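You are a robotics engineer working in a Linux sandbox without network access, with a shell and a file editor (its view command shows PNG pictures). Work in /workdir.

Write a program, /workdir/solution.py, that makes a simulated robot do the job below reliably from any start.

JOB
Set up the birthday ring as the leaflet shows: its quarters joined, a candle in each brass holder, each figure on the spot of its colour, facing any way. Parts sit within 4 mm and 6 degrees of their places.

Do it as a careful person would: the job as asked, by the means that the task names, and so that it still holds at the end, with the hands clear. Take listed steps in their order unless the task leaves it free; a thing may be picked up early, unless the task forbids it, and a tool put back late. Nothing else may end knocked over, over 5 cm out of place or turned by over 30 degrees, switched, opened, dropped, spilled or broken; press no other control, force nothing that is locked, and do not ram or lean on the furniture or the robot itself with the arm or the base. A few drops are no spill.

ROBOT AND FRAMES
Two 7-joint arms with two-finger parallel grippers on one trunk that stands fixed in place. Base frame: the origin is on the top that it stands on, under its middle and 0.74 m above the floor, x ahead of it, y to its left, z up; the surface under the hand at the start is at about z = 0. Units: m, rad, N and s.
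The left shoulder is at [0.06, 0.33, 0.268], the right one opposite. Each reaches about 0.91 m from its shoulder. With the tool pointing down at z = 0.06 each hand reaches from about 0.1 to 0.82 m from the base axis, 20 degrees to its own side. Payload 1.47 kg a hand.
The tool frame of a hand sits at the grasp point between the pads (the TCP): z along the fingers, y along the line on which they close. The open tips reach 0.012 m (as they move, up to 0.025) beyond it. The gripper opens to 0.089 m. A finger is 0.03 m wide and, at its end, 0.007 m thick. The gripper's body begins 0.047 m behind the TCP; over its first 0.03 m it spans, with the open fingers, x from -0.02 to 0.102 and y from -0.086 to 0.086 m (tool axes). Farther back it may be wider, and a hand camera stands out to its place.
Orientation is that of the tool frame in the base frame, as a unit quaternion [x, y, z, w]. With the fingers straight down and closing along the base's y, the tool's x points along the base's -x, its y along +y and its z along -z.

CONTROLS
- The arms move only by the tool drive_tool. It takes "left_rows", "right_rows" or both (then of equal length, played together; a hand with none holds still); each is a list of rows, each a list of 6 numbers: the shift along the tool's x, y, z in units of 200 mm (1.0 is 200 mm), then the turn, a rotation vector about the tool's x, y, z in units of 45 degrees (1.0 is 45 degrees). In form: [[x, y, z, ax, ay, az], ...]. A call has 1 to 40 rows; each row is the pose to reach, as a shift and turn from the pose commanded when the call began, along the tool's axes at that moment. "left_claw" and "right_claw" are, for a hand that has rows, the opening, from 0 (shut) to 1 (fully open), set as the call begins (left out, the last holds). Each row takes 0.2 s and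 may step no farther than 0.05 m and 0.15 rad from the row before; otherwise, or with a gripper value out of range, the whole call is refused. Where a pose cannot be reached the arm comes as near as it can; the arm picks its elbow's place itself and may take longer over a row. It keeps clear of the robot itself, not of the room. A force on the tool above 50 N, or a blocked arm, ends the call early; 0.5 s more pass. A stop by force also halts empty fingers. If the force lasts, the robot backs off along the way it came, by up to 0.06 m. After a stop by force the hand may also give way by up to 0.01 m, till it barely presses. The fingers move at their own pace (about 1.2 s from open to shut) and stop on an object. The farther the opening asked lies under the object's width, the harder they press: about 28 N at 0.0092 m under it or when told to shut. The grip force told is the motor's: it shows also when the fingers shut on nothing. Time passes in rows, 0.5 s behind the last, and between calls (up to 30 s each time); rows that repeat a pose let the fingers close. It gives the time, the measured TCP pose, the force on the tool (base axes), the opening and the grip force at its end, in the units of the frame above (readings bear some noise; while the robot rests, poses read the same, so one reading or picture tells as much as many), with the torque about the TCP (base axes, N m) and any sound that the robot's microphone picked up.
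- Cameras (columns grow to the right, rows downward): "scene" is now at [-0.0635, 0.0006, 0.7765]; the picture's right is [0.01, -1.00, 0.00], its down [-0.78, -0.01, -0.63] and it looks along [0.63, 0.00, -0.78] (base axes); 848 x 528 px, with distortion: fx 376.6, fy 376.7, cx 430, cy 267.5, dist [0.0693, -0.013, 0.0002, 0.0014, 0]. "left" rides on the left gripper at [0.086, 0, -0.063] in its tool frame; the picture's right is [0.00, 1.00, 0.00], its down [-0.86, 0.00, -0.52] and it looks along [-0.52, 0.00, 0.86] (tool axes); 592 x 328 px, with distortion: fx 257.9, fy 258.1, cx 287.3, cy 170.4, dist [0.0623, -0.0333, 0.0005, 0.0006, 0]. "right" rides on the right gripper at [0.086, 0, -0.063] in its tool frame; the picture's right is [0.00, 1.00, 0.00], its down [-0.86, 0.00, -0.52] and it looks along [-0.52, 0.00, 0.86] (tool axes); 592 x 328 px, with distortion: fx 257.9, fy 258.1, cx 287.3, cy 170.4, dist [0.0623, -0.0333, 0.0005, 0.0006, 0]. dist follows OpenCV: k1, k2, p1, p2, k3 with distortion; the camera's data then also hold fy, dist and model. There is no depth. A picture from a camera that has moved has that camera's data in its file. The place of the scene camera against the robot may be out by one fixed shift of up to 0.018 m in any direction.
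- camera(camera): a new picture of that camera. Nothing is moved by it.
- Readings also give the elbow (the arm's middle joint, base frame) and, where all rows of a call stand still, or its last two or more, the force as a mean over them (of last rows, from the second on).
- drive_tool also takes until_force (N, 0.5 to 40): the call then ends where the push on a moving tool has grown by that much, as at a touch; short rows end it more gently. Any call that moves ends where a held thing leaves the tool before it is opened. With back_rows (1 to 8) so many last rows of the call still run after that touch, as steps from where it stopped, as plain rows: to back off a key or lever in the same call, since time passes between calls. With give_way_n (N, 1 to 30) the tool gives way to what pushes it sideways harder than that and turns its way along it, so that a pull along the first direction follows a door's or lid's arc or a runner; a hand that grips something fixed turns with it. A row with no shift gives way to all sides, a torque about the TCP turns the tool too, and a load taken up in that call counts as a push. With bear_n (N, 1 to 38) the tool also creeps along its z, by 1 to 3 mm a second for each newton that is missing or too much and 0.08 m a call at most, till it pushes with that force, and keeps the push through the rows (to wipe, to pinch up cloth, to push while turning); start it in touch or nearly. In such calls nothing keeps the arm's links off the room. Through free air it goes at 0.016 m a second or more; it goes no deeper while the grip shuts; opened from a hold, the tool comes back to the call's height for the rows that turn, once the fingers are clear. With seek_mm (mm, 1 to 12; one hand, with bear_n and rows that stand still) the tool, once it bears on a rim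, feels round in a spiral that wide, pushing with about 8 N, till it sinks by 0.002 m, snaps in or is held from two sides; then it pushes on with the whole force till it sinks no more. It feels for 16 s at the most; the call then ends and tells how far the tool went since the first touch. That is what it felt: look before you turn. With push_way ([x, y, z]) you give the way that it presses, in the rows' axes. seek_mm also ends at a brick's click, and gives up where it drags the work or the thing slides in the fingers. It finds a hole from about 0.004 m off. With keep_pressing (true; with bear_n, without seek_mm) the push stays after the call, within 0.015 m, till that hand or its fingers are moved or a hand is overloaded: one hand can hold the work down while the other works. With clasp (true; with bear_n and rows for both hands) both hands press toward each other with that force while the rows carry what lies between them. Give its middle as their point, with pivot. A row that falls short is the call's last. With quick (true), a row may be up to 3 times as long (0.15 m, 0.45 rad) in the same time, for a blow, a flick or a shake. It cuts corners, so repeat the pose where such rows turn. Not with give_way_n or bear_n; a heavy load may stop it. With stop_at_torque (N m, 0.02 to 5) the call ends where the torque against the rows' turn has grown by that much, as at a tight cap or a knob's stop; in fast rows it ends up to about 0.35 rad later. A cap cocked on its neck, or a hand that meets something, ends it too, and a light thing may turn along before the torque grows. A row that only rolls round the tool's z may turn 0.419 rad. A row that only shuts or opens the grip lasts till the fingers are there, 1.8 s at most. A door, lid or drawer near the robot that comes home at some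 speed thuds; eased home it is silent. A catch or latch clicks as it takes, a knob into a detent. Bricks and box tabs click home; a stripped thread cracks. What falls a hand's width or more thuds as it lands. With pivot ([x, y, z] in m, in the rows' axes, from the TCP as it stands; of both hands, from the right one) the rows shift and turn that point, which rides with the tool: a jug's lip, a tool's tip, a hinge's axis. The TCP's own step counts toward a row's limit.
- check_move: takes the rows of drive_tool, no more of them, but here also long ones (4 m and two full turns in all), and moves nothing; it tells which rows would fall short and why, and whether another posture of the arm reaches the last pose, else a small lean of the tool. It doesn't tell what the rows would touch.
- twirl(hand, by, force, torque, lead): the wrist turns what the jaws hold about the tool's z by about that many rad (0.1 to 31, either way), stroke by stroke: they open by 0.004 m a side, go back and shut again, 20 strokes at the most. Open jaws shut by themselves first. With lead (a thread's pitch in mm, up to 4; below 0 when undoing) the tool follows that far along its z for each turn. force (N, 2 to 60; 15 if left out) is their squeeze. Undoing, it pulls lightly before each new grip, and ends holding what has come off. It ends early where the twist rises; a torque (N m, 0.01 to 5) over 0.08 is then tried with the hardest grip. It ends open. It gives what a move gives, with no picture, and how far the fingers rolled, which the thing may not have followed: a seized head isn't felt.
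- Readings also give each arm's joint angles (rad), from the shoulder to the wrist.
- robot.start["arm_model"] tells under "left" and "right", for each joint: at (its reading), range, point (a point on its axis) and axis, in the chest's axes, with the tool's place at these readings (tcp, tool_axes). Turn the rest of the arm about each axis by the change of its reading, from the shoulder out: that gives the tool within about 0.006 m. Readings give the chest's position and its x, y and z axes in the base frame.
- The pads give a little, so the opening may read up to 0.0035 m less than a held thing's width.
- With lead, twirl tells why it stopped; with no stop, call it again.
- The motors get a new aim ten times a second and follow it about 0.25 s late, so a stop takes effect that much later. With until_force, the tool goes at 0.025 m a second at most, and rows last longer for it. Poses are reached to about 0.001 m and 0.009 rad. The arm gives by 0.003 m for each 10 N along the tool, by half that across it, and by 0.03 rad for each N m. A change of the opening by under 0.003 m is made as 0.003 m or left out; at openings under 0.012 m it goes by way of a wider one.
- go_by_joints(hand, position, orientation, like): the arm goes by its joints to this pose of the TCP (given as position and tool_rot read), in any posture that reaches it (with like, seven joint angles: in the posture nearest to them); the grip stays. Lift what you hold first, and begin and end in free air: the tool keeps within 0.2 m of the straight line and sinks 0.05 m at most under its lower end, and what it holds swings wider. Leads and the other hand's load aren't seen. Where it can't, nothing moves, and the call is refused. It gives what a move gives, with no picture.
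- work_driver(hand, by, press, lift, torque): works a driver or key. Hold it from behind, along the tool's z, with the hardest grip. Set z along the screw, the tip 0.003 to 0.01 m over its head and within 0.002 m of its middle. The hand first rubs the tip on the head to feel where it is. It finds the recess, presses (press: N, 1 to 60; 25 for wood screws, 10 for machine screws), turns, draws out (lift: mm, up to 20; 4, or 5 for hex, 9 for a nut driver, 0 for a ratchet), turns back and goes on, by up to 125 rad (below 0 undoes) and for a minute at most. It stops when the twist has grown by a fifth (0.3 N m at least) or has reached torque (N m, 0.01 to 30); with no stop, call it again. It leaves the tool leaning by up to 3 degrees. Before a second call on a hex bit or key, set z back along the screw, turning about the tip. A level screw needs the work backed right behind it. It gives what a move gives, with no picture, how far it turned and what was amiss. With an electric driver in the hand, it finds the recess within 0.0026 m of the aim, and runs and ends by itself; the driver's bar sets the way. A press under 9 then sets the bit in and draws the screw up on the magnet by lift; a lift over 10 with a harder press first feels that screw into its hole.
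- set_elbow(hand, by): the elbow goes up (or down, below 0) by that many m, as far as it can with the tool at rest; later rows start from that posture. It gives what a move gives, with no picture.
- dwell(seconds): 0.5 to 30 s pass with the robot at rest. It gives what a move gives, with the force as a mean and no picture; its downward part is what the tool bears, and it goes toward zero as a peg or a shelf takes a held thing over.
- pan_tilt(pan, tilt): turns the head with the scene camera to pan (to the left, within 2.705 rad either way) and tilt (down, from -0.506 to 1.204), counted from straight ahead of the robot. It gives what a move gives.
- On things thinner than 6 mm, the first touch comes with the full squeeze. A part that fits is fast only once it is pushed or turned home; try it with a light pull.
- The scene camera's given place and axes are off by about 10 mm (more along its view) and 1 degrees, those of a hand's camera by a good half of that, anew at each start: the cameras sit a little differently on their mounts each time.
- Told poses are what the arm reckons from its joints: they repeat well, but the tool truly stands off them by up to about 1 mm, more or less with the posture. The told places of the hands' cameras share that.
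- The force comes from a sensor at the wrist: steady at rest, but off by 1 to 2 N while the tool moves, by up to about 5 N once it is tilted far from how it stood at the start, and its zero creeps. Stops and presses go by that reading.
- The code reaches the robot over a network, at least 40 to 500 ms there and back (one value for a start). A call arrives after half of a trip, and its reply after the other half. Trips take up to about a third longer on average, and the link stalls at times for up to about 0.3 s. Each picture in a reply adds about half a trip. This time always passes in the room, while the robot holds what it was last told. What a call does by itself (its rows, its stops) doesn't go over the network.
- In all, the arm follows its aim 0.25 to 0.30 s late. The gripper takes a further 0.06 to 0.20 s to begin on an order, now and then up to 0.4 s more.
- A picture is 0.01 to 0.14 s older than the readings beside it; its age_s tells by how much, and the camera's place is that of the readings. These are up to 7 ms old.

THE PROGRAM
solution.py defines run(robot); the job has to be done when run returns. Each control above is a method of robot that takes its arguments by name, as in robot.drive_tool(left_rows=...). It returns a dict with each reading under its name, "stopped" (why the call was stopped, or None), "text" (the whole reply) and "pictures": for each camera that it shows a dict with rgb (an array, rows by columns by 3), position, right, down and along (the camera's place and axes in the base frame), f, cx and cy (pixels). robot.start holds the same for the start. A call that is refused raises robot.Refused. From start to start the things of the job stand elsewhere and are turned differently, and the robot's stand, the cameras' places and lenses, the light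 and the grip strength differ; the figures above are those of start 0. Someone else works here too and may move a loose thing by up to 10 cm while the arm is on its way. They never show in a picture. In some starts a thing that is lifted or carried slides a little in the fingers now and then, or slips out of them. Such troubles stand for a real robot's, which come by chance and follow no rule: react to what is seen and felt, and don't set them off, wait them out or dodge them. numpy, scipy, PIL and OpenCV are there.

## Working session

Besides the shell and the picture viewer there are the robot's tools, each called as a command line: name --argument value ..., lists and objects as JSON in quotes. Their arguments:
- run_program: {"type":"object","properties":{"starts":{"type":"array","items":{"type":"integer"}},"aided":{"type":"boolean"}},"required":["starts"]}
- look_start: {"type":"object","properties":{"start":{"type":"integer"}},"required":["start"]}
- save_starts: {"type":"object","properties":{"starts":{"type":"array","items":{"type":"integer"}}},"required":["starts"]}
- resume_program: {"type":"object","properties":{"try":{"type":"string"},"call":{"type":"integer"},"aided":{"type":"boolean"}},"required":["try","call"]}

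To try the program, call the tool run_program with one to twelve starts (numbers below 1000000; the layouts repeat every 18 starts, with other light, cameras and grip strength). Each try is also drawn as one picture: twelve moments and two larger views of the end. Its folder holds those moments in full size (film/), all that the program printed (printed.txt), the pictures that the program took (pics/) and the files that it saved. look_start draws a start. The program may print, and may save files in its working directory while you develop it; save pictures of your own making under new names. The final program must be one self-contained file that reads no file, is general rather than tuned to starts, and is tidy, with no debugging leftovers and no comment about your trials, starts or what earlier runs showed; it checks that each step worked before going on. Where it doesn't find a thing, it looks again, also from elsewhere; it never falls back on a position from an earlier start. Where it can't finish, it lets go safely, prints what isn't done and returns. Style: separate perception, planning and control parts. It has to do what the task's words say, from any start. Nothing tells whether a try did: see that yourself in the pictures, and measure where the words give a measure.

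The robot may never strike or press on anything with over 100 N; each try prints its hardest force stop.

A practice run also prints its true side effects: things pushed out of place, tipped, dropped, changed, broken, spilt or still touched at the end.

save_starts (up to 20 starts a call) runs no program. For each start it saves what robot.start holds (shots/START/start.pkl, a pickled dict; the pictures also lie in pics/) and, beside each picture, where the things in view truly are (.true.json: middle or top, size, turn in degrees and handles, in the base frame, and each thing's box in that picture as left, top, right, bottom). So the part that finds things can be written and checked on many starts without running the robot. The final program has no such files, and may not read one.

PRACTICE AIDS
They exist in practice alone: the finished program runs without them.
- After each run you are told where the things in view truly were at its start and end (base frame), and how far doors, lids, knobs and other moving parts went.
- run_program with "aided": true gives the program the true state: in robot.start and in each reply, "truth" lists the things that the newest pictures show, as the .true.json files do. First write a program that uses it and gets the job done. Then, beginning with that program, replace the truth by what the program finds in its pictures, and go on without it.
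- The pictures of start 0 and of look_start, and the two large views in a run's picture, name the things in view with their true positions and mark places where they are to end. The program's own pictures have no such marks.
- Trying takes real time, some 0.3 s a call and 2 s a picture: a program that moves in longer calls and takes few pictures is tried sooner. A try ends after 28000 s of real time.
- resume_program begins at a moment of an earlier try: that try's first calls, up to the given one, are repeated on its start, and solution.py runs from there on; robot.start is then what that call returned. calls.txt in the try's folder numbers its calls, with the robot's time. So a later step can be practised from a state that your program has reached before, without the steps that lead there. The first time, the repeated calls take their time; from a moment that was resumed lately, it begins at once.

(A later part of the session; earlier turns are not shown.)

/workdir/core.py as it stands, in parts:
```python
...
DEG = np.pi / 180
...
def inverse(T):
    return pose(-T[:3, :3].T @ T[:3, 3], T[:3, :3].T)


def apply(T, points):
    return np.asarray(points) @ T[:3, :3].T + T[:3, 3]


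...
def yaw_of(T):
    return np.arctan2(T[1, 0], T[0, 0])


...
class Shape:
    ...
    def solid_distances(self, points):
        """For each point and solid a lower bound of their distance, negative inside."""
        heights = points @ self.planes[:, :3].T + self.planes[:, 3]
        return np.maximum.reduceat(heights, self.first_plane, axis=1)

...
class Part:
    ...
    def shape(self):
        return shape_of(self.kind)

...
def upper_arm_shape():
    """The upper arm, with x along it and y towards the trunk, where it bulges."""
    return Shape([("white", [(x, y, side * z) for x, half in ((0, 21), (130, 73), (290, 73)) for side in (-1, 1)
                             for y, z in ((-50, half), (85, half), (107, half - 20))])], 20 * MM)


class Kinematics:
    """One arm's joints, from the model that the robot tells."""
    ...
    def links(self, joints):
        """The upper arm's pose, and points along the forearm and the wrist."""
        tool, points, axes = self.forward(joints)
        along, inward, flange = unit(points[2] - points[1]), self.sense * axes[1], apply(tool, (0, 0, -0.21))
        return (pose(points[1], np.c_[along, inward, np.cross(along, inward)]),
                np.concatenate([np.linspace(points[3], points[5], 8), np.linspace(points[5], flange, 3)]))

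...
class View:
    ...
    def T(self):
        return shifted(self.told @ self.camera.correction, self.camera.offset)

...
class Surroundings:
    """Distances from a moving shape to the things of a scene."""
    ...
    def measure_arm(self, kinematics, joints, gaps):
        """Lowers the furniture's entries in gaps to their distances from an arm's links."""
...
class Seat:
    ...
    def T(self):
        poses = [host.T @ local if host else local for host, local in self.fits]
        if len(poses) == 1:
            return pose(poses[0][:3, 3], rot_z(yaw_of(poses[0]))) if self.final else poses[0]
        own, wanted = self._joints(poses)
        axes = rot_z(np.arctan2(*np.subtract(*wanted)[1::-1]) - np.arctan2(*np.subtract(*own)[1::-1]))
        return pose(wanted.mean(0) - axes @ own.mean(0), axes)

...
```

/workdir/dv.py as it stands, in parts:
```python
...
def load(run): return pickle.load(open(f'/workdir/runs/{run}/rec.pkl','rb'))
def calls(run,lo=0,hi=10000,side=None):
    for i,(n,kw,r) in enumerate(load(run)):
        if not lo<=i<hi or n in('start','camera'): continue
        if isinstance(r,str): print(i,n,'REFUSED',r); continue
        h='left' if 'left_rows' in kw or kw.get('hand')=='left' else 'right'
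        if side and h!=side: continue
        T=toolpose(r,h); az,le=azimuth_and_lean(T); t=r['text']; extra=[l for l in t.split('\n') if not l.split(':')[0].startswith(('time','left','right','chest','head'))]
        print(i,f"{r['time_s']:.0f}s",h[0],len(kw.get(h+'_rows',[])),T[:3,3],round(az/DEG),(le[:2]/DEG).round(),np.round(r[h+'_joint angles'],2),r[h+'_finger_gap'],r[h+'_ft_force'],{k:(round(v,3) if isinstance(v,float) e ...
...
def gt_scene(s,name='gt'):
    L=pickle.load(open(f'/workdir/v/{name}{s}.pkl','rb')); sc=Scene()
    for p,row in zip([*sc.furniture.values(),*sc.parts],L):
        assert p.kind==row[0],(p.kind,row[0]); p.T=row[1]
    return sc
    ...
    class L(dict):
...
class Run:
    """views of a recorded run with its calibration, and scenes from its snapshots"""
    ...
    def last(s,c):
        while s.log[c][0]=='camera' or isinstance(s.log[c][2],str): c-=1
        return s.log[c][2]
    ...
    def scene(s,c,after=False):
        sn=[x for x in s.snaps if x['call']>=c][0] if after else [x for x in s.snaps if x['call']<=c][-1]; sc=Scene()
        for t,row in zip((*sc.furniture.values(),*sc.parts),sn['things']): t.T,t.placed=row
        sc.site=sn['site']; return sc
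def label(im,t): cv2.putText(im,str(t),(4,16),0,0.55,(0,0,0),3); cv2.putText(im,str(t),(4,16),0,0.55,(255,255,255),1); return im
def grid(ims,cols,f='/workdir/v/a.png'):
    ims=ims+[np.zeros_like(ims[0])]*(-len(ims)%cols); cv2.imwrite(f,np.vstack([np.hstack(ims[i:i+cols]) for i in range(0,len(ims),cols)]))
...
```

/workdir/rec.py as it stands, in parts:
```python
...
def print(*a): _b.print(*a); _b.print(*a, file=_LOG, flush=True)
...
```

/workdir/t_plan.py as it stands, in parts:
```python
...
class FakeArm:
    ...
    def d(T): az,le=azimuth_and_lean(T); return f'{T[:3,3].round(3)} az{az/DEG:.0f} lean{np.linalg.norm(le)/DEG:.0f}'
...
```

resume_program --try "014_start25" --call 180

```text
start 25: the program ran to its end; ended at 387 s after 16 calls; force stops 0; side effects: none; picture: runs/015_start25/film.png
truly, at the start (base frame, m): blue ring quarter middle [0.464, 0.072, 0.01], turned 20.0 degrees; green ring quarter middle [0.643, -0.206, 0.019], turned -84.0 degrees; yellow ring quarter middle [0.438, -0.284, 0.019], turned 94.0 degrees; red ring quarter middle [0.536, -0.277, 0.019], turned 94.0 degrees; brass candle holder middle [0.71, 0.163, 0.015], turned -154.0 degrees; beeswax candle middle [0.443, 0.189, 0.05], turned 90.0 degrees; brass candle holder middle [0.665, 0.251, 0.021], turned 90.0 degrees; beeswax candle middle [0.443, 0.251, 0.05], turned 90.0 degrees; brass candle holder middle [0.713, 0.33, 0.015], turned -62.0 degrees; beeswax candle middle [0.443, 0.313, 0.05], turned 90.0 degrees; brass candle holder middle [0.721, 0.387, 0.01], turned 130.0 degrees; beeswax candle middle [0.443, 0.375, 0.05], turned 90.0 degrees; wooden number four middle [0.517, 0.251, 0.042], turned 90.0 degrees; wooden sailing boat middle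 [0.591, 0.189, 0.042], turned 90.0 degrees; wooden fish middle [0.517, 0.375, 0.032], turned 90.0 degrees; wooden lighthouse middle [0.591, 0.313, 0.044], turned 90.0 degrees
truly, at the end (base frame, m): blue ring quarter middle [0.575, 0.003, 0.01], turned -90.0 degrees; green ring quarter middle [0.478, -0.095, 0.01], turned -180.0 degrees; yellow ring quarter middle [0.38, 0.002, 0.01], turned 91.0 degrees; red ring quarter middle [0.476, 0.101, 0.01], turned 0.0 degrees; brass candle holder middle [0.587, 0.003, 0.022], turned -145.0 degrees; beeswax candle middle [0.443, 0.189, 0.05], turned 90.0 degrees; brass candle holder middle [0.665, 0.251, 0.021], turned 90.0 degrees; beeswax candle middle [0.443, 0.251, 0.05], turned 90.0 degrees; brass candle holder middle [0.713, 0.33, 0.015], turned -62.0 degrees; beeswax candle middle [0.443, 0.313, 0.05], turned 90.0 degrees; brass candle holder middle [0.694, 0.054, 0.01], turned 134.0 degrees; beeswax candle middle [0.443, 0.375, 0.05], turned 90.0 degrees; wooden number four middle [0.517, 0.251, 0.042], turned 90.0 degrees; wooden sailing boat middle [0.591, 0.189, 0.042], turned 90.0 degrees; wooden fish middle [0.517, 0.375, 0.032], turned 90.0 degrees; wooden lighthouse middle [0.591, 0.313, 0.044], turned 90.0 degrees
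0 377.4 [0.6196, 0.0809, 0.1228] [0.0, 0.1, -0.2] None
1 378.7 [0.6198, 0.081, 0.111] [0.0, -0.2, -0.1] None
2 380.0 [0.6197, 0.0809, 0.0986] [0.2, -0.1, 0.2] None
3 381.3 [0.6193, 0.081, 0.0871] [0.0, -0.1, -0.6] None
4 382.7 [0.6195, 0.081, 0.0749] [0.1, -0.1, 0.1] None
5 384.0 [0.6199, 0.0811, 0.0637] [0.1, -0.1, -0.2] None
6 385.4 [0.6194, 0.0814, 0.051] [0.1, -0.2, -0.3] None
7 386.7 [0.6192, 0.0814, 0.0394] [-0.3, -0.5, -0.4] None
```

```bash
cd /workdir && python -c "
from dv import *
fs=sorted(glob.glob('runs/015_start25/pics/*left.png'))[-8:]; print(fs)
grid([label(cv2.resize(cv2.imread(f),None,fx=.75,fy=.75),f[-14:]) for f in fs],3)"
```

```text
['runs/015_start25/pics/216_left.png', 'runs/015_start25/pics/218_left.png', 'runs/015_start25/pics/220_left.png', 'runs/015_start25/pics/222_left.png', 'runs/015_start25/pics/224_left.png', 'runs/015_start25/pics/226_left.png', 'runs/015_start25/pics/228_left.png', 'runs/015_start25/pics/230_left.png']
```

View /workdir/v/a.png

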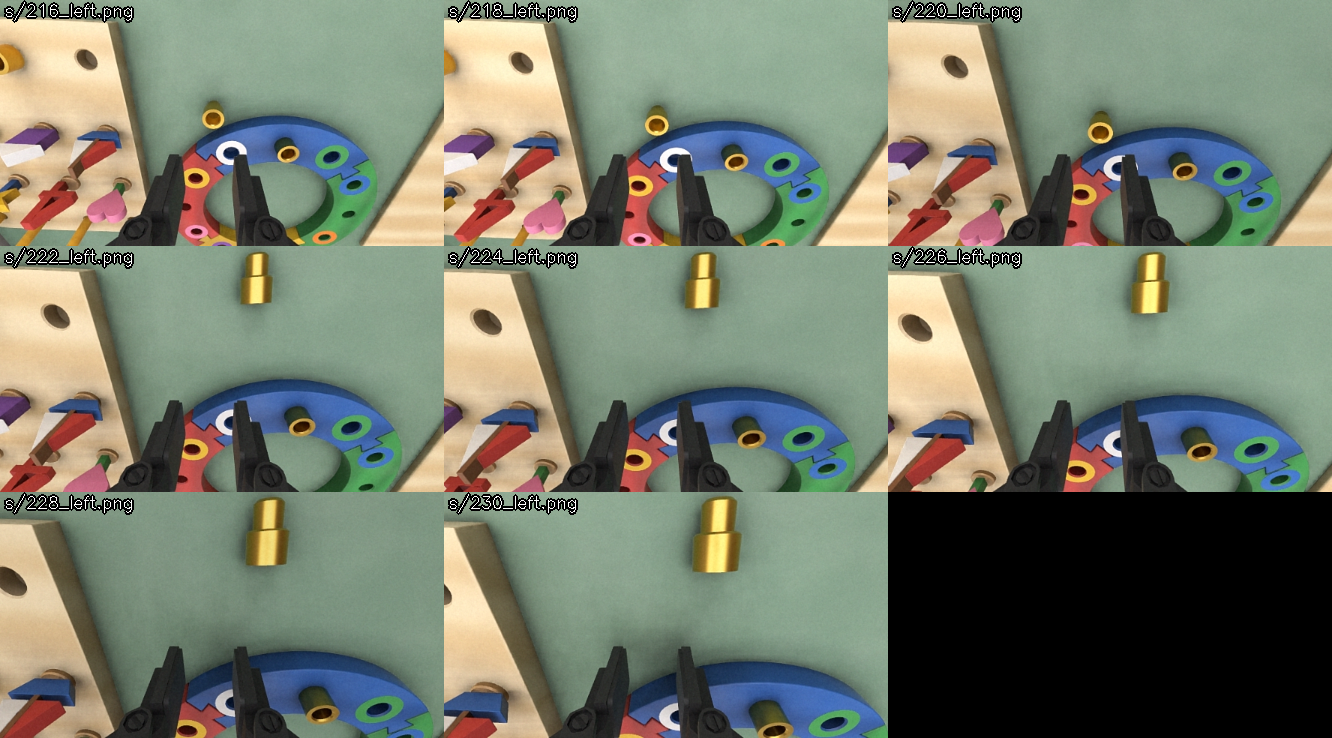

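```bash
cd /workdir && awk -F'[][]' '$2>=56 && $2<=72' runs/014_start46/log.txt | cut -c1-260; python -c "
from dv import *
calls('014_start46',57,68)
R=Run('014_start46'); sc=R.scene(57); st=R.log[0][2]
K=Kinematics(st['arm_model']['right'],st['chest position']); print(K.limits.T)
A=Surroundings(sc); L=sc.furniture['leaflet']; print(L.T[:3,3],yaw_of(L.T)/DEG, gt_scene(10).furniture['leaflet'].T[:3,3])
prev=None
for c in range(57,68):
    j=np.array(R.last(c)['right_joint angles'])
    g=lambda j:A.measure_arm(K,j,{})[L]*1000
    ua=K.links(j)[0]; e=apply(inverse(ua)@L.T,L.shape.probes); d=upper_arm_shape().solid_distances(e).min(1)
    print(c,j,round(g(j),1),(e[d.argmin()]*1000).round(), None if prev is None else np.round([g(prev+(j-prev)*s) for s in np.linspace(0,1,6)],1)); prev=j
" | cut -c1-260; cat t23.py
```

```text
[56] FIND 17 views 80s leaflet:0.71 lighthouse:0.71
[56] MOVE holder r c5.4 (g0.6 p0.4 r0.1) w21 [0.679 0.12  0.031] az87 lean47 -> [ 0.61  -0.063  0.031] az120 lean40 tilt0 t=84
[59]     elbow 111 -> 65 1.2s (-0.1 0.1 0.7)(-0.0 0.0 0.1)
[62]     !! the right upper arm leant on something, up to 5 N
[62]     ROLL 0.75 [ 0.56  0.89 -0.19  1.24  1.16  0.94 -1.76] -> [-0.03  1.03  0.75  1.31  0.22  0.63 -1.36] 1.9s (0.1 -0.1 -0.2)(-0.1 0.1 0.0)
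[63]     refit holder (0.3 -0.3 -0.1)(-0.4 -0.0 0.1) 0.73
[64]     !! the right upper arm leant on something, up to 9 N
[67]     elbow -51 -> -33 1.1s (0.1 0.2 0.2)(0.0 0.0 0.0)
57 118s l 20 [0.4451 0.3869 0.3063] 14 [ 0. -0.] [ 0.8  -0.46 -0.78  2.12 -0.32  1.37  0.39] 0.0888 [-0.4, -0.3, -0.2]  
58 120s l 3 [0.4394 0.3985 0.3183] 0 [ 0. -0.] [ 0.83 -0.5  -0.8   2.09 -0.35  1.42  0.15] 0.0888 [-0.1, 0.1, 0.1]  
59 121s l 0 [0.4393 0.3986 0.319 ] 0 [ 0. -0.] [ 0.49 -0.39 -0.56  2.1  -0.2   1.38  0.01] 0.0888 [-0.2, 0.1, -0.2] {'hand': 'left', 'by': 0.1} 
60 126s r 20 [0.6788 0.0901 0.1225] 87 [47. -3.] [ 0.55  0.89 -0.19  1.24  1.17  0.93 -1.77] 0.0304 [0.0, -0.5, 0.5] {'right_claw': 0.349} 
61 127s r 1 [0.6757 0.0912 0.1186] 87 [47. -2.] [ 0.56  0.89 -0.19  1.24  1.16  0.94 -1.76] 0.0304 [0.2, -0.4, -0.4] {'right_claw': 0.349} 
62 129s r 0 [0.6758 0.0911 0.1184] 87 [47. -2.] [-0.03  1.03  0.75  1.31  0.22  0.63 -1.36] 0.0304 [-0.1, 0.2, -0.4] {'hand': 'right', 'position': [0.6757, 0.0912, 0.1186], 'like': [-0.027766932192636484, 1.023681737676812, 0.7534073595089819, 1.31680781824732
64 134s r 3 [0.6785 0.1199 0.0351] 87 [47. -2.] [ 0.08  1.23  0.72  1.17  0.19  0.56 -1.41] 0.0304 [0.0, -0.2, -0.5] {'until_force': 4.0} the right upper arm leant on something, up to 9 N
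65 138s r 3 [0.6755 0.0913 0.1213] 87 [47. -2.] [-0.03  1.02  0.76  1.32  0.21  0.61 -1.36] 0.0304 [0.0, 0.1, -0.6] {'until_force': 10} 
66 143s r 18 [0.6014 0.0402 0.199 ] 154 [ 0. -0.] [ 0.26  0.77  0.58  1.12 -0.4   1.35 -1.9 ] 0.0888 [0.2, -0.5, -0.2] {'right_claw': 1.0} 
67 144s r 0 [0.6015 0.0404 0.1992] 154 [ 0. -0.] [ 0.37  0.73  0.38  1.13 -0.26  1.33 -1.97] 0.0888 [0.2, -0.7, -0.5] {'hand': 'right', 'by': 0.1} 
[[-3.0543 -2.0246 -3.0543 -0.0524 -3.0543 -1.6581 -3.0543]
 [ 3.0543  2.0595  3.0543  3.1591  3.0543  3.1067  3.0543]]
[ 0.2817 -0.0061  0.    ] -3.7220176191551526 [ 0.2822 -0.0061  0.    ]
57 [ 0.613 -0.145 -0.763  1.948 -0.101  1.299 -0.12 ] 28.5 [ -15.   64. -115.] None
58 [ 0.613 -0.145 -0.763  1.948 -0.101  1.299 -0.12 ] 28.5 [ -15.   64. -115.] [28.5 28.5 28.5 28.5 28.5 28.5]
59 [ 0.613 -0.145 -0.763  1.948 -0.101  1.299 -0.12 ] 28.5 [ -15.   64. -115.] [28.5 28.5 28.5 28.5 28.5 28.5]
60 [ 0.553  0.89  -0.188  1.239  1.169  0.934 -1.768] 10.1 [ 88.  71. -69.] [28.5 28.5 28.5 28.5 28.5 10.1]
61 [ 0.557  0.892 -0.188  1.241  1.164  0.935 -1.758] 10.0 [ 89.  70. -69.] [10.1 10.1 10.1 10.  10.  10. ]
62 [-0.026  1.026  0.752  1.311  0.218  0.628 -1.361] 12.0 [ 48. 120. -27.] [10.   4.7  5.3  8.  10.2 12. ]
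63 [-0.026  1.026  0.752  1.311  0.218  0.628 -1.361] 12.0 [ 48. 120. -27.] [12. 12. 12. 12. 12. 12.]
64 [ 0.08   1.229  0.717  1.171  0.188  0.555 -1.408] 5.1 [ 65. 114. -26.] [12.  10.8  9.5  8.   6.6  5.1]
65 [-0.03   1.018  0.756  1.325  0.211  0.614 -1.363] 12.2 [ 48. 121. -27.] [ 5.1  6.6  8.1  9.7 10.9 12.2]
66 [ 0.262  0.766  0.576  1.122 -0.398  1.354 -1.902] 19.1 [ 62. 100. -61.] [12.2 13.2 14.5 15.9 17.5 19.1]
67 [ 0.372  0.726  0.377  1.129 -0.255  1.326 -1.969] 20.7 [ 66.  90. -71.] [19.1 19.  18.9 18.8 19.2 20.7]
from t_plan import *
import re
rows=[]
for run in sorted([f[:-8] for f in glob.glob('runs/*/rec.pkl') if f[5:8]>='011']):
    s=int(run.split('start')[1]); log=load(run[5:]); L=gt_scene(s%18).furniture['leaflet']; st=log[0][2]
    K={h:Kinematics(st['arm_model'][h],st['chest position']) for h in('left','right')}; P=apply(L.T,np.linspace((-.15,-.215,.27),(-.15,.215,.27),216))
    for i,(n,kw,r) in enumerate(log):
        if n in('camera','start') or isinstance(r,str): continue
        for h,k in K.items():
            if h+'_rows' not in kw: continue
            j=np.array(r[h+'_joint angles']); _,p,ax=k.forward(j)
            u=unit(p[2]-p[1]); v=ax[1]*k.sense; w=np.cross(u,v); w*=np.sign(w[2]); Q=(P-p[1])@np.c_[u,v,w]*1000
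            if h=='left': Q=Q[::-1]
            m=re.search(h+r' upper arm leant on something, up to (\d+)',r['text'])
            b=k.links(j)[0]; D=(cdist(b[:,:3],P)-b[:,3:]).min()
            rows.append((run[5:],i,h,int(m[1]) if m else 0,D,Q,j))
            if m or (D<0.004): print(run[5:],i,h[0],m and m[1],'gap',round(D*1000),'corner',Q[0].round(),'dir',unit(Q[-1]-Q[0]).round(2),j[:4].round(2))
pickle.dump(rows,open('v/arm.pkl','wb'))
print(st['arm_model']['right'])
```

```bash
cd /workdir && grep -n "MOVE" runs/014_start27/log.txt | head -12 | cut -c1-200; awk -F'[][]' '$2>=100 && $2<=175' runs/014_start27/log.txt | cut -c1-200 | head -70
```

```text
2:[56] MOVE blue l c0.3 (g0.0 p0.0 r0.0) w50 [0.429 0.003 0.027] az27 lean0 -> [0.565 0.057 0.027] az-60 lean0 FINAL t=89
9:[71] MOVE red r c1.5 (g0.0 p0.2 r0.0) w50 [ 0.583 -0.222  0.036] az-76 lean0 -> [0.416 0.096 0.027] az-150 lean0 FINAL t=153
20:[91] MOVE green l c8.9 (g4.0 p0.1 r0.9) w51 [ 0.708 -0.174  0.038] az-53 lean35 -> [ 0.572 -0.038  0.029] az-120 lean40 FINAL t=197
68:[160] MOVE green r c1.1 (g0.0 p0.0 r0.1) w50 [ 0.67  -0.065  0.026] az61 lean0 -> [ 0.524 -0.09   0.026] az29 lean0 FINAL t=322
80:[179] MOVE yellow r c0.5 (g0.0 p0.1 r0.1) w50 [ 0.44  -0.226  0.036] az50 lean0 -> [ 0.376 -0.05   0.026] az-60 lean0 FINAL t=361
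99:[200] MOVE holder l c1.3 (g0.0 p0.0 r0.3) w21 [0.715 0.163 0.042] az-20 lean0 -> [ 0.525 -0.092  0.048] az-45 lean0 FINAL t=402
110:[216] MOVE holder l c1.1 (g0.6 p0.0 r0.1) w21 [0.721 0.229 0.043] az-5 lean9 -> [0.422 0.096 0.049] az-45 lean10 FINAL t=441
121:[232] MOVE holder l c5.1 (g1.2 p1.4 r1.2) w21 [0.728 0.293 0.042] az-19 lean11 -> [0.58  0.055 0.048] az-15 lean10 FINAL t=475
132:[247] MOVE candle l c0.9 (g0.0 p0.1 r0.0) w12 [0.449 0.378 0.072] az4 lean1 -> [0.671 0.191 0.073] az-15 lean0 tilt0 t=510
140:[263] MOVE holder l c5.0 (g0.6 p1.7 r0.1) w21 [0.451 0.41  0.044] az-85 lean36 -> [ 0.379 -0.051  0.049] az-1 lean40 FINAL t=548
153:[284] MOVE holder l c5.7 (g0.6 p1.3 r0.1) w21 [0.452 0.411 0.044] az-85 lean39 -> [ 0.379 -0.051  0.049] az-1 lean40 FINAL t=586
156:[288] MOVE holder l c4.7 (g0.6 p1.2 r0.1) w21 [0.452 0.414 0.044] az-78 lean30 -> [ 0.376 -0.051  0.05 ] az-1 lean30 FINAL t=598
[100]     held (0.1 0.4 0.6)(-0.4 0.4 0.6) 0.91
[103]     elbow 192 -> 106 1.6s (0.6 -0.5 1.1)(0.2 -0.3 0.0)
[104]     refit blue (1.1 -0.1 0.0)(-0.0 -0.0 0.4) 0.67
[106]     held (-0.1 -0.0 0.0)(-0.2 -0.3 0.0) 0.90
[106]     refit blue unseen
[109]     press give_way_n (-0.6 -1.4 -1.3) 1.2deg F(2.6 -0.5 3.5)
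[109]     lower 4.9 of 20 gap 0.0525 off (3.5 -0.9)
[111]     held (-0.2 0.1 0.3)(0.0 -1.7 0.8) 0.90
[111]     refit blue unseen
[114]     !! stopped in row 2 (left hand): it sank and bears again, or is held from two sides; the commanded pose is now the measured one
[114]     press seek_mm (-9.4 -0.1 -14.5) 0.5deg F(1.0 0.4 -0.2)
[115]     press give_way_n (-0.2 -0.2 -0.2) 0.4deg F(2.1 -0.6 3.1)
[115]     lower 4.3 of 20 gap 0.0521 off (4.0 -0.0)
[117]     held (-0.8 0.6 1.2)(-0.5 -8.8 2.6) 0.89
[117]     refit blue unseen
[119]     held (-0.3 0.3 0.7)(-0.1 -3.5 1.6) 0.90
[119]     refit blue unseen
[121]     held (-0.1 -0.0 0.1)(-0.1 -0.2 -0.2) 0.89
[121]     refit blue unseen
[123]     lower 19.2 of 20 gap 0.0517 off (16.3 1.5)
[125]     held (-0.1 -0.0 0.1)(-0.2 -0.7 0.1) 0.90
[125]     refit blue unseen
[128]     press give_way_n (-0.4 -0.2 -0.5) 0.6deg F(2.5 0.1 4.3)
[128]     lower 6.0 of 20 gap 0.0517 off (5.6 0.7)
[130]     held (-0.1 0.0 0.0)(-0.1 -0.4 0.1) 0.90
[130]     refit blue unseen
[132]     lower 20.5 of 20 gap 0.0517 off (16.9 0.7)
[134]     held (-0.0 -0.0 0.0)(-0.1 -0.4 0.0) 0.90
[134]     refit blue unseen
[137]     !! stopped in row 2 (left hand): it sank and bears again, or is held from two sides; the commanded pose is now the measured one
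[137]     press seek_mm (-11.1 -0.1 -13.2) 1.0deg F(2.2 0.2 -0.8)
[138]     press give_way_n (-0.1 -0.3 -0.1) 0.2deg F(3.0 -0.4 2.9)
[138]     lower 6.2 of 20 gap 0.0512 off (5.4 0.6)
[142]     elbow 127 -> 55 1.4s (0.1 -0.4 0.5)(0.2 -0.4 -0.1)
[144]     held (-0.0 -0.1 0.4)(-1.1 -2.9 -0.0) 0.91
[146]     lower 1.9 of 0 gap 0.0512 off (2.0 0.2)
[149]     refit green (-0.2 0.2 1.1)(0.1 0.0 0.2) 0.94
[153]     elbow -45 -> -22 1.2s (-0.3 0.0 0.1)(-0.0 -0.0 -0.2)
[156]     elbow -45 -> -23 1.1s (0.1 -0.1 0.5)(0.0 -0.1 -0.0)
[159]     elbow -47 -> -24 1.1s (-0.2 -0.4 0.2)(-0.0 -0.2 -0.2)
[160]     refit blue (-0.7 2.0 -1.1)(-0.0 0.1 -0.9) 0.96
[160]     refit red (-0.7 1.8 -0.7)(-0.3 0.0 0.8) 0.92
[160]     refit green (-0.3 1.1 -1.9)(-0.1 -0.2 0.1) 0.94
[160]     misfit (112.3 -0.5 31.5)
[160] MOVE green r c1.1 (g0.0 p0.0 r0.1) w50 [ 0.67  -0.065  0.026] az61 lean0 -> [ 0.524 -0.09   0.026] az29 lean0 FINAL t=322
[162]     elbow 52 -> 52 1.0s (-0.5 -0.4 -0.3)(0.1 -0.0 -0.0)
[164]     ROLL 0.00 [ 0.3   0.79  0.17  1.21 -0.14  1.15 -0.58] -> [ 0.4   0.78  0.01  1.21 -0.02  1.14 -0.65] 1.9s (0.3 -0.4 -1.9)(0.0 0.0 0.0)
[165]     refit green (0.1 -0.1 0.9)(0.3 0.3 0.0) 0.94
[169]     held (0.3 0.4 0.2)(0.1 0.5 0.0) 0.93
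[172]     refit blue (-0.6 -0.0 -0.6)(-0.0 0.0 0.2) 0.91
[174]     held (-0.1 -0.0 -0.0)(-0.2 -0.2 -0.1) 0.88
[174]     refit blue (0.2 -0.4 0.9)(-0.1 0.0 0.2) 0.87
```

```bash
cd /workdir && cat > t23.py <<'E'
from dv import *
import re
for run in sorted([f[5:-8] for f in glob.glob('runs/*/rec.pkl') if f[5:8]>=(sys.argv[1] if len(sys.argv)>1 else '011')]):
    s=int(run.split('start')[1]); log=load(run); st=log[0][2]
    try: L=Run(run).scene(60).furniture['leaflet']
    except Exception: L=gt_scene(s%18).furniture['leaflet']
    G=gt_scene(s%18).furniture['leaflet']
    K={h:Kinematics(st['arm_model'][h],st['chest position']) for h in('left','right')}; P=apply(L.T,L.shape.probes); P=P[P[:,2]>0.2]; prev=st; free=[]
    print(run,'leaflet',L.T[:2,3].round(3),round(yaw_of(L.T)/DEG,1),'vs',((L.T-G.T)[:2,3]*1000).round())
    for i,(n,kw,r) in enumerate(log):
        if n in('camera','start') or isinstance(r,str): continue
        for h,k in K.items():
            a,j=np.array(prev[h+'_joint angles']),np.array(r[h+'_joint angles'])
            if np.abs(a-j).max()<0.003: continue
            def g(j):
                e=apply(inverse(k.links(j)[0]),P); d=upper_arm_shape().solid_distances(e).min(1); return d.min()*1000,e[d.argmin()]*1000
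            m=re.search(h+r' upper arm leant on something, up to (\d+)',r['text'])
            d,e=min((g(a+(j-a)*t) for t in ((np.linspace(0,1,6) if n=='go_by_joints' else (0,1)) if m else (1,))),key=lambda x:x[0])
            if m: print('   ',i,h[0],n[:5],m[1],'N gap',round(d,1),e.round(),j[:4].round(2))
            elif d<12: free.append((round(d,1),i,h[0],tuple(e.round().astype(int).tolist())))
        prev=r
    if free: print('    free',len(free),sorted(free)[:3])
E
python t23.py 2>&1 | cut -c1-220
```

```text
011_start14 leaflet [0.316 0.02 ] 0.4 vs [-0. -0.]
011_start17 leaflet [0.326 0.011] -1.5 vs [-0.  0.]
012_start12 leaflet [ 0.261 -0.027] 1.3 vs [0. 0.]
    64 r drive 26 N gap -1.0 [ 71.  54. -48.] [0.43 0.95 0.02 0.84]
    65 r drive 25 N gap -1.0 [ 71.  54. -48.] [0.4  0.04 0.04 2.24]
    83 r drive 23 N gap -2.7 [ 64.  65. -44.] [ 0.3   0.95 -0.08  0.84]
    84 r drive 24 N gap -2.7 [ 64.  65. -44.] [ 0.35  0.03 -0.08  2.24]
    96 r drive 13 N gap -3.3 [ 54.  76. -39.] [ 0.14  0.92 -0.12  0.91]
    97 r drive 12 N gap -3.3 [ 54.  76. -39.] [ 0.27  0.04 -0.19  2.24]
    free 15 [(np.float64(0.0), 95, 'r', (53, 75, -42)), (np.float64(1.3), 82, 'r', (62, 64, -47)), (np.float64(3.2), 94, 'r', (51, 75, -45))]
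012_start13 leaflet [0.318 0.081] 5.0 vs [0. 0.]
    free 10 [(np.float64(5.6), 108, 'l', (76, 36, 58)), (np.float64(6.1), 24, 'l', (80, -21, 60)), (np.float64(6.4), 87, 'l', (80, 22, 60))]
012_start7 leaflet [0.282 0.054] 5.8 vs [0. 0.]
    57 l drive 12 N gap -0.5 [69. 39. 48.] [0.55 0.94 0.12 0.86]
    58 l drive 12 N gap -0.5 [69. 39. 48.] [0.44 0.03 0.17 2.24]
    84 l drive 18 N gap -1.3 [64. 50. 45.] [0.42 0.93 0.03 0.87]
    85 l drive 19 N gap -1.3 [64. 50. 45.] [0.39 0.03 0.05 2.24]
    108 l drive 10 N gap -2.8 [57. 61. 41.] [ 0.27  0.92 -0.01  0.89]
    109 l drive 10 N gap -2.8 [57. 61. 41.] [ 0.27  0.03 -0.01  2.24]
    131 l drive 10 N gap -2.4 [48. 70. 38.] [ 0.14  0.87 -0.1   0.98]
    132 l drive 15 N gap -2.4 [48. 70. 38.] [ 0.2   0.03 -0.11  2.24]
    free 21 [(np.float64(0.3), 30, 'l', (73, 26, 51)), (np.float64(0.5), 130, 'l', (47, 69, 40)), (np.float64(0.6), 107, 'l', (55, 61, 44))]
012_start9 leaflet [ 0.281 -0.025] 6.0 vs [0. 0.]
    free 5 [(np.float64(5.5), 74, 'r', (79, 84, -59)), (np.float64(7.1), 51, 'r', (94, 38, -66)), (np.float64(7.1), 64, 'r', (87, 54, -64))]
013_start19 leaflet [ 0.27  -0.009] -4.8 vs [-1. -1.]
    free 5 [(np.float64(9.5), 63, 'l', (106, 45, 74)), (np.float64(9.9), 115, 'l', (110, 30, 76)), (np.float64(9.9), 116, 'l', (110, 30, 76))]
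013_start22 leaflet [0.297 0.017] -13.8 vs [0. 1.]
013_start23 leaflet [0.304 0.052] 1.6 vs [0. 0.]
    141 l drive 7 N gap 3.8 [73. 64. 54.] [ 0.04  0.91 -0.17  1.24]
    142 l drive 8 N gap 3.8 [73. 64. 54.] [ 0.03  0.81 -0.18  1.14]
    free 3 [(np.float64(2.3), 156, 'l', (68, 77, 50)), (np.float64(2.8), 155, 'l', (67, 77, 51)), (np.float64(10.4), 159, 'l', (62, 87, 57))]
013_start24 leaflet [0.309 0.05 ] 1.4 vs [ 1. -1.]
    free 6 [(np.float64(0.9), 89, 'l', (96, 25, 60)), (np.float64(1.0), 90, 'l', (96, 25, 61)), (np.float64(1.8), 88, 'l', (96, 25, 61))]
013_start28 leaflet [ 0.281 -0.006] -3.5 vs [-1.  1.]
    63 r drive 52 N gap -2.0 [ 98.  67. -58.] [ 0.58  1.02 -0.19  1.18]
    64 r drive 14 N gap -2.0 [ 98.  67. -58.] [ 0.59  0.94 -0.21  1.17]
    79 r drive 8 N gap -0.6 [ 73. 106. -30.] [0.18 1.16 0.51 1.18]
    80 r drive 7 N gap -0.6 [ 73. 106. -30.] [0.15 0.96 0.51 1.28]
    122 r drive 8 N gap -1.5 [ 91.  78. -56.] [ 0.48  1.   -0.13  1.23]
    123 r drive 9 N gap -1.5 [ 91.  78. -56.] [ 0.48  1.   -0.13  1.23]
    124 r drive 13 N gap -2.5 [ 91.  79. -55.] [ 0.48  1.01 -0.13  1.22]
    125 r drive 7 N gap -2.5 [ 91.  79. -55.] [ 0.48  1.   -0.13  1.23]
    126 r drive 8 N gap -1.8 [ 91.  79. -55.] [ 0.48  0.84 -0.14  1.26]
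    240 l drive 7 N gap -2.5 [111.  59.  63.] [0.49 1.04 0.08 1.68]
    free 12 [(np.float64(-2.2), 241, 'l', (111, 59, 63)), (np.float64(-1.8), 239, 'l', (110, 59, 63)), (np.float64(0.5), 94, 'r', (72, 108, -28))]
013_start31 leaflet [0.318 0.081] 5.0 vs [-0.  0.]
    free 6 [(np.float64(8.8), 287, 'l', (70, 47, 58)), (np.float64(9.6), 286, 'l', (69, 47, 59)), (np.float64(10.4), 221, 'l', (80, -3, 64))]
014_start25 leaflet [0.282 0.052] 5.7 vs [ 0. -1.]
    free 23 [(np.float64(6.7), 62, 'l', (44, 70, 46)), (np.float64(6.7), 63, 'l', (44, 70, 46)), (np.float64(6.8), 250, 'l', (74, 12, 58))]
014_start27 leaflet [ 0.281 -0.025] 5.9 vs [0. 0.]
    free 2 [(np.float64(10.6), 167, 'r', (93, 33, -70)), (np.float64(11.4), 166, 'r', (93, 33, -70))]
014_start30 leaflet [ 0.259 -0.029] 1.3 vs [-2. -1.]
    free 2 [(np.float64(4.9), 97, 'r', (59, 61, -50)), (np.float64(5.4), 96, 'r', (59, 61, -50))]
014_start34 leaflet [0.304 0.019] 1.3 vs [ 1. -2.]
    free 5 [(np.float64(5.4), 137, 'l', (89, 78, 62)), (np.float64(7.8), 95, 'l', (92, 70, 66)), (np.float64(8.6), 94, 'l', (92, 70, 67))]
014_start40 leaflet [0.297 0.015] -13.9 vs [-0. -0.]
    free 3 [(np.float64(6.0), 80, 'l', (130, 86, 79)), (np.float64(6.3), 79, 'l', (129, 87, 79)), (np.float64(6.9), 78, 'l', (128, 88, 80))]
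014_start46 leaflet [ 0.282 -0.006] -3.7 vs [-0.  0.]
    62 r go_by 5 N gap 6.2 [ 83.  83. -61.] [-0.03  1.03  0.75  1.31]
    64 r drive 9 N gap 6.6 [ 65. 114. -26.] [0.08 1.23 0.72 1.17]
    free 8 [(np.float64(7.2), 106, 'r', (83, 83, -62)), (np.float64(7.3), 80, 'r', (64, 114, -25)), (np.float64(7.4), 79, 'r', (63, 114, -26))]
```

```bash
cd /workdir && for r in 25 27 30 40 46; do echo == $r; grep -h "ring \|INSPECT" runs/014_start$r/log.txt | cut -c1-420; done; awk -F'[][]' '$2>=425' runs/014_start25/log.txt | grep -v "held\|elbow" | cut -c1-160 | grep -i "candle\|holder\|yellow\|INSP" | head -60
```

```text
== 25
[454] INSPECT
[467]     ring blue(0.6 -0.0 0.7) red(0.6 0.1 0.2) gree(1.0 0.0 0.1) yell(1.0 0.3 0.5) star(0.6 1.7 0.2) boat(0.2 1.4 0.3) tree(0.9 1.3 0.4) ligh(0.6 1.7 0.2) hous(0.3 0.8 0.8) four(0.3 0.9 1.3) hear(0.4 1.3 0.4) fish(0.4 1.1 0.3) hold(0.5 2.1 0.5) hold(1.2 1.7 1.1) hold(0.4 1.5 1.2) hold(1.7 -3.4 5.4) cand(0.4 -0.9 0.3) cand(0.7 -0.7 0.2) cand(0.3 -1.5 0.1)
[482] INSPECT
[495]     ring blue(0.7 -0.0 0.6) red(0.7 0.2 0.4) gree(1.3 0.1 0.1) yell(1.3 0.5 0.5) star(0.5 1.7 0.2) boat(0.3 1.5 0.5) tree(0.7 1.5 0.2) ligh(0.9 1.8 0.5) hous(0.2 1.3 0.9) four(0.4 0.8 1.1) hear(0.5 1.7 0.3) fish(0.7 1.1 0.5) hold(0.2 2.2 1.2) hold(1.3 1.8 1.7) hold(0.4 1.4 0.9) hold(2.8 -3.8 6.5) cand(0.6 -1.2 0.6) cand(0.9 -0.6 0.4) cand(0.3 -1.3 0.1)
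[510] INSPECT
[523]     ring blue(0.6 0.0 0.6) red(0.6 0.0 0.6) gree(1.3 0.1 0.1) yell(1.3 0.4 0.6) star(0.4 1.7 0.1) boat(0.2 1.4 0.4) tree(0.8 1.3 0.1) ligh(1.1 1.7 0.7) hous(0.3 1.3 1.0) four(0.6 0.9 1.4) hear(0.5 1.6 0.3) fish(0.7 1.2 0.6) hold(0.5 2.1 0.5) hold(1.3 1.7 1.5) hold(0.3 1.5 0.5) hold(3.2 -3.4 7.8) cand(0.5 -1.5 0.5) cand(1.1 -1.1 0.6) cand(0.7 3.8 0.2) cand(0.2 -1.3 0.1)
The birthday ring is set up.
== 27
[485] INSPECT
[498]     ring blue(1.5 0.2 0.3) red(0.6 0.1 0.3) gree(1.5 -0.2 0.6) yell(0.5 0.5 0.3) star(0.3 1.6 0.2) boat(0.5 1.9 0.4) tree(0.4 1.6 0.4) ligh(0.5 1.7 0.1) hous(0.7 1.1 0.3) four(0.8 0.7 1.1) hear(1.2 1.8 0.5) fish(0.2 1.1 0.4) hold(1.2 1.5 1.5) hold(1.1 1.3 2.4) hold(1.3 1.7 1.9) hold(2.2 -1.7 7.6) cand(0.7 2.4 0.2) cand(0.6 -0.3 0.3) cand(0.3 -0.1 0.1) cand(0.1 -0.2 0.2)
The birthday ring is set up.
== 30
[424] INSPECT
[437]     ring blue(1.3 0.3 0.2) red(0.8 0.2 0.2) gree(1.3 -0.0 0.5) yell(0.8 0.5 0.1) star(0.1 1.6 0.2) boat(0.4 2.1 0.2) tree(0.4 1.7 0.4) ligh(0.5 1.6 0.2) hous(0.7 1.2 0.9) four(0.3 1.1 1.2) hear(1.1 1.9 0.5) fish(0.6 1.0 0.5) hold(1.3 1.6 1.9) hold(0.3 1.8 1.9) hold(0.2 1.1 2.2) hold(1.6 1.7 2.5) cand(0.6 -0.9 0.1) cand(0.4 -0.1 0.5) cand(0.2 -0.5 0.1) cand(0.6 -0.1 0.3)
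The birthday ring is set up.
== 40
[423] INSPECT
[437]     ring blue(1.0 0.1 0.5) red(0.9 0.2 0.1) gree(1.0 0.2 0.2) yell(0.6 0.4 0.2) star(0.4 1.9 0.2) boat(0.4 1.5 0.1) tree(0.4 1.5 0.7) ligh(0.2 1.6 0.3) hous(0.8 0.7 0.7) four(1.0 1.1 1.4) hear(0.4 1.5 0.4) fish(0.5 0.9 0.3) hold(0.2 2.0 1.3) hold(0.2 1.2 0.5) hold(1.6 -3.0 5.9) hold(0.8 1.7 1.3) cand(0.6 -1.0 0.5) cand(0.6 -0.8 0.3) cand(0.7 -1.0 0.4) cand(1.3 3.4 0.6)
The birthday ring is set up.
== 46
[511] INSPECT
[523]     ring blue(1.3 -0.0 0.5) red(0.4 0.0 0.3) gree(1.3 0.4 0.5) yell(0.6 0.0 0.3) star(0.5 1.7 0.1) boat(0.2 1.5 0.4) tree(0.6 2.0 0.1) ligh(0.4 1.8 0.4) hous(0.4 1.1 0.0) four(0.9 1.1 1.2) hear(0.3 1.3 0.4) fish(0.2 0.8 0.2) hold(0.9 1.9 1.4) hold(1.0 1.0 1.5) hold(0.6 1.4 2.4) hold(0.7 1.0 0.9) cand(0.5 -0.4 0.4) cand(0.4 -0.4 0.4) cand(0.9 0.1 0.6) cand(0.2 -0.6 0.0)
The birthday ring is set up.
[432]     refit holder (0.3 -0.1 -0.0)(-0.0 -0.0 -3.2) 0.70
[437]     refit holder (3.2 -2.9 -0.0)(-0.0 -0.0 4.4) 0.39
[437]     refit candle (-2.7 3.3 0.0)(0.3 0.2 -1.6) 0.69
[437] MOVE candle l c0.0 (g0.0 p0.0 r0.0) w12 [0.443 0.374 0.071] az10 lean0 -> [0.586 0.003 0.089] az-25 lean0 FINAL t=946
[439]     refit candle (4.4 1.2 -0.0)(0.1 -0.1 1.6) 0.88
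[439] MOVE candle l c0.0 (g0.0 p0.0 r0.0) w12 [0.447 0.376 0.071] az11 lean0 -> [0.586 0.003 0.089] az-25 lean0 FINAL t=950
[441]     refit candle (0.4 0.0 -0.0)(0.1 -0.3 0.5) 0.88
[449]     refit holder (-0.4 -0.0 -0.0)(0.4 -1.3 -9.5) 0.86
[454]     refit holder (0.0 0.0 -0.0)(-0.1 -0.0 -11.2) 0.64
[454]     refit candle (0.4 0.2 -0.0)(-0.7 -1.1 2.8) 0.75
[454] INSPECT
[467]     refit yellow (0.2 -0.5 0.1)(0.2 -0.2 0.0) 0.72
[467]     refit holder (0.3 0.1 1.7)(0.1 0.1 2.6) 0.76
[467]     refit holder (0.5 -0.2 1.7)(-0.7 -1.1 2.7) 0.81
[467]     refit holder (0.0 -0.4 1.5)(-0.6 1.1 5.1) 0.89
[467]     refit holder (-3.7 3.1 -3.4)(0.9 5.4 2.2) 0.51
[467]     refit candle (0.5 -0.2 -0.9)(0.5 0.8 11.7) 0.78
[467]     refit candle (-0.8 -0.2 -0.6)(0.8 -0.8 3.0) 0.73
[467]     refit candle (-0.1 -2.4 3.7)(-0.7 -5.2 0.9) 0.69
[467]     refit candle (0.1 0.0 -1.6)(0.1 0.8 -17.9) 0.78
[467] MOVE candle r c0.0 (g0.0 p0.0 r0.0) w12 [0.368 0.002 0.088] az54 lean0 -> [0.367 0.002 0.084] az52 lean0 FINAL t=1004
[469]     refit candle (-0.5 0.1 -0.0)(0.7 0.8 -1.8) 0.61
[477]     refit holder (-0.4 1.7 -0.1)(-0.5 0.1 0.1) 0.51
[482]     refit holder unseen
[482]     refit candle (-1.6 -2.0 0.0)(0.5 -0.0 -1.7) 0.66
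[482] INSPECT
[495]     refit yellow (-0.2 -0.4 -1.0)(0.0 -0.1 -0.1) 0.71
[495]     refit holder (0.1 0.0 0.1)(-0.2 -0.8 4.9) 0.77
[495]     refit holder (0.0 0.1 0.2)(0.2 -0.5 2.6) 0.81
[495]     refit holder (-0.0 0.0 -0.1)(0.1 -0.3 -2.4) 0.89
[495]     refit holder (-0.5 -1.2 -0.4)(-1.4 1.0 3.5) 0.51
[495]     refit candle (0.4 0.5 -0.3)(-0.2 0.5 12.5) 0.80
[495]     refit candle (0.1 0.4 0.0)(0.1 0.0 7.1) 0.75
[495]     refit candle (0.9 1.9 4.2)(1.3 -0.9 5.8) 0.70
[495]     refit candle (0.4 -0.0 0.2)(0.2 0.7 -6.4) 0.77
[495] MOVE candle r c0.0 (g0.0 p0.0 r0.0) w12 [0.366 0.003 0.088] az45 lean0 -> [0.366 0.002 0.084] az40 lean0 FINAL t=1065
[497]     refit candle (-0.1 0.1 -0.0)(0.4 0.1 0.3) 0.67
[505]     refit holder (-0.0 -0.2 -0.0)(-0.8 -0.5 -1.0) 0.53
[510]     refit holder unseen
[510]     refit candle (-1.0 -1.5 0.0)(0.4 -0.3 0.1) 0.66
[510] INSPECT
[523]     refit yellow (-0.2 -0.4 -0.8)(0.1 0.0 -0.2) 0.70
[523]     refit holder (-0.1 -0.0 -0.1)(-0.0 0.7 -0.6) 0.77
[523]     refit holder (0.0 0.0 -0.2)(0.2 0.2 3.8) 0.82
[523]     refit holder (0.0 0.2 0.2)(0.8 -0.3 2.2) 0.89
[523]     refit holder (0.0 0.1 0.4)(1.2 1.7 -0.4) 0.53
[523]     refit candle (-0.2 0.2 -0.2)(-0.3 -0.0 -3.7) 0.79
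[523]     refit candle (0.3 0.4 -0.4)(-0.6 0.0 5.0) 0.74
[523]     refit candle (0.1 2.5 3.8)(-1.4 -1.5 1.0) 0.71
[523]     refit candle (-0.4 0.1 0.0)(0.0 -0.6 -5.0) 0.78
```

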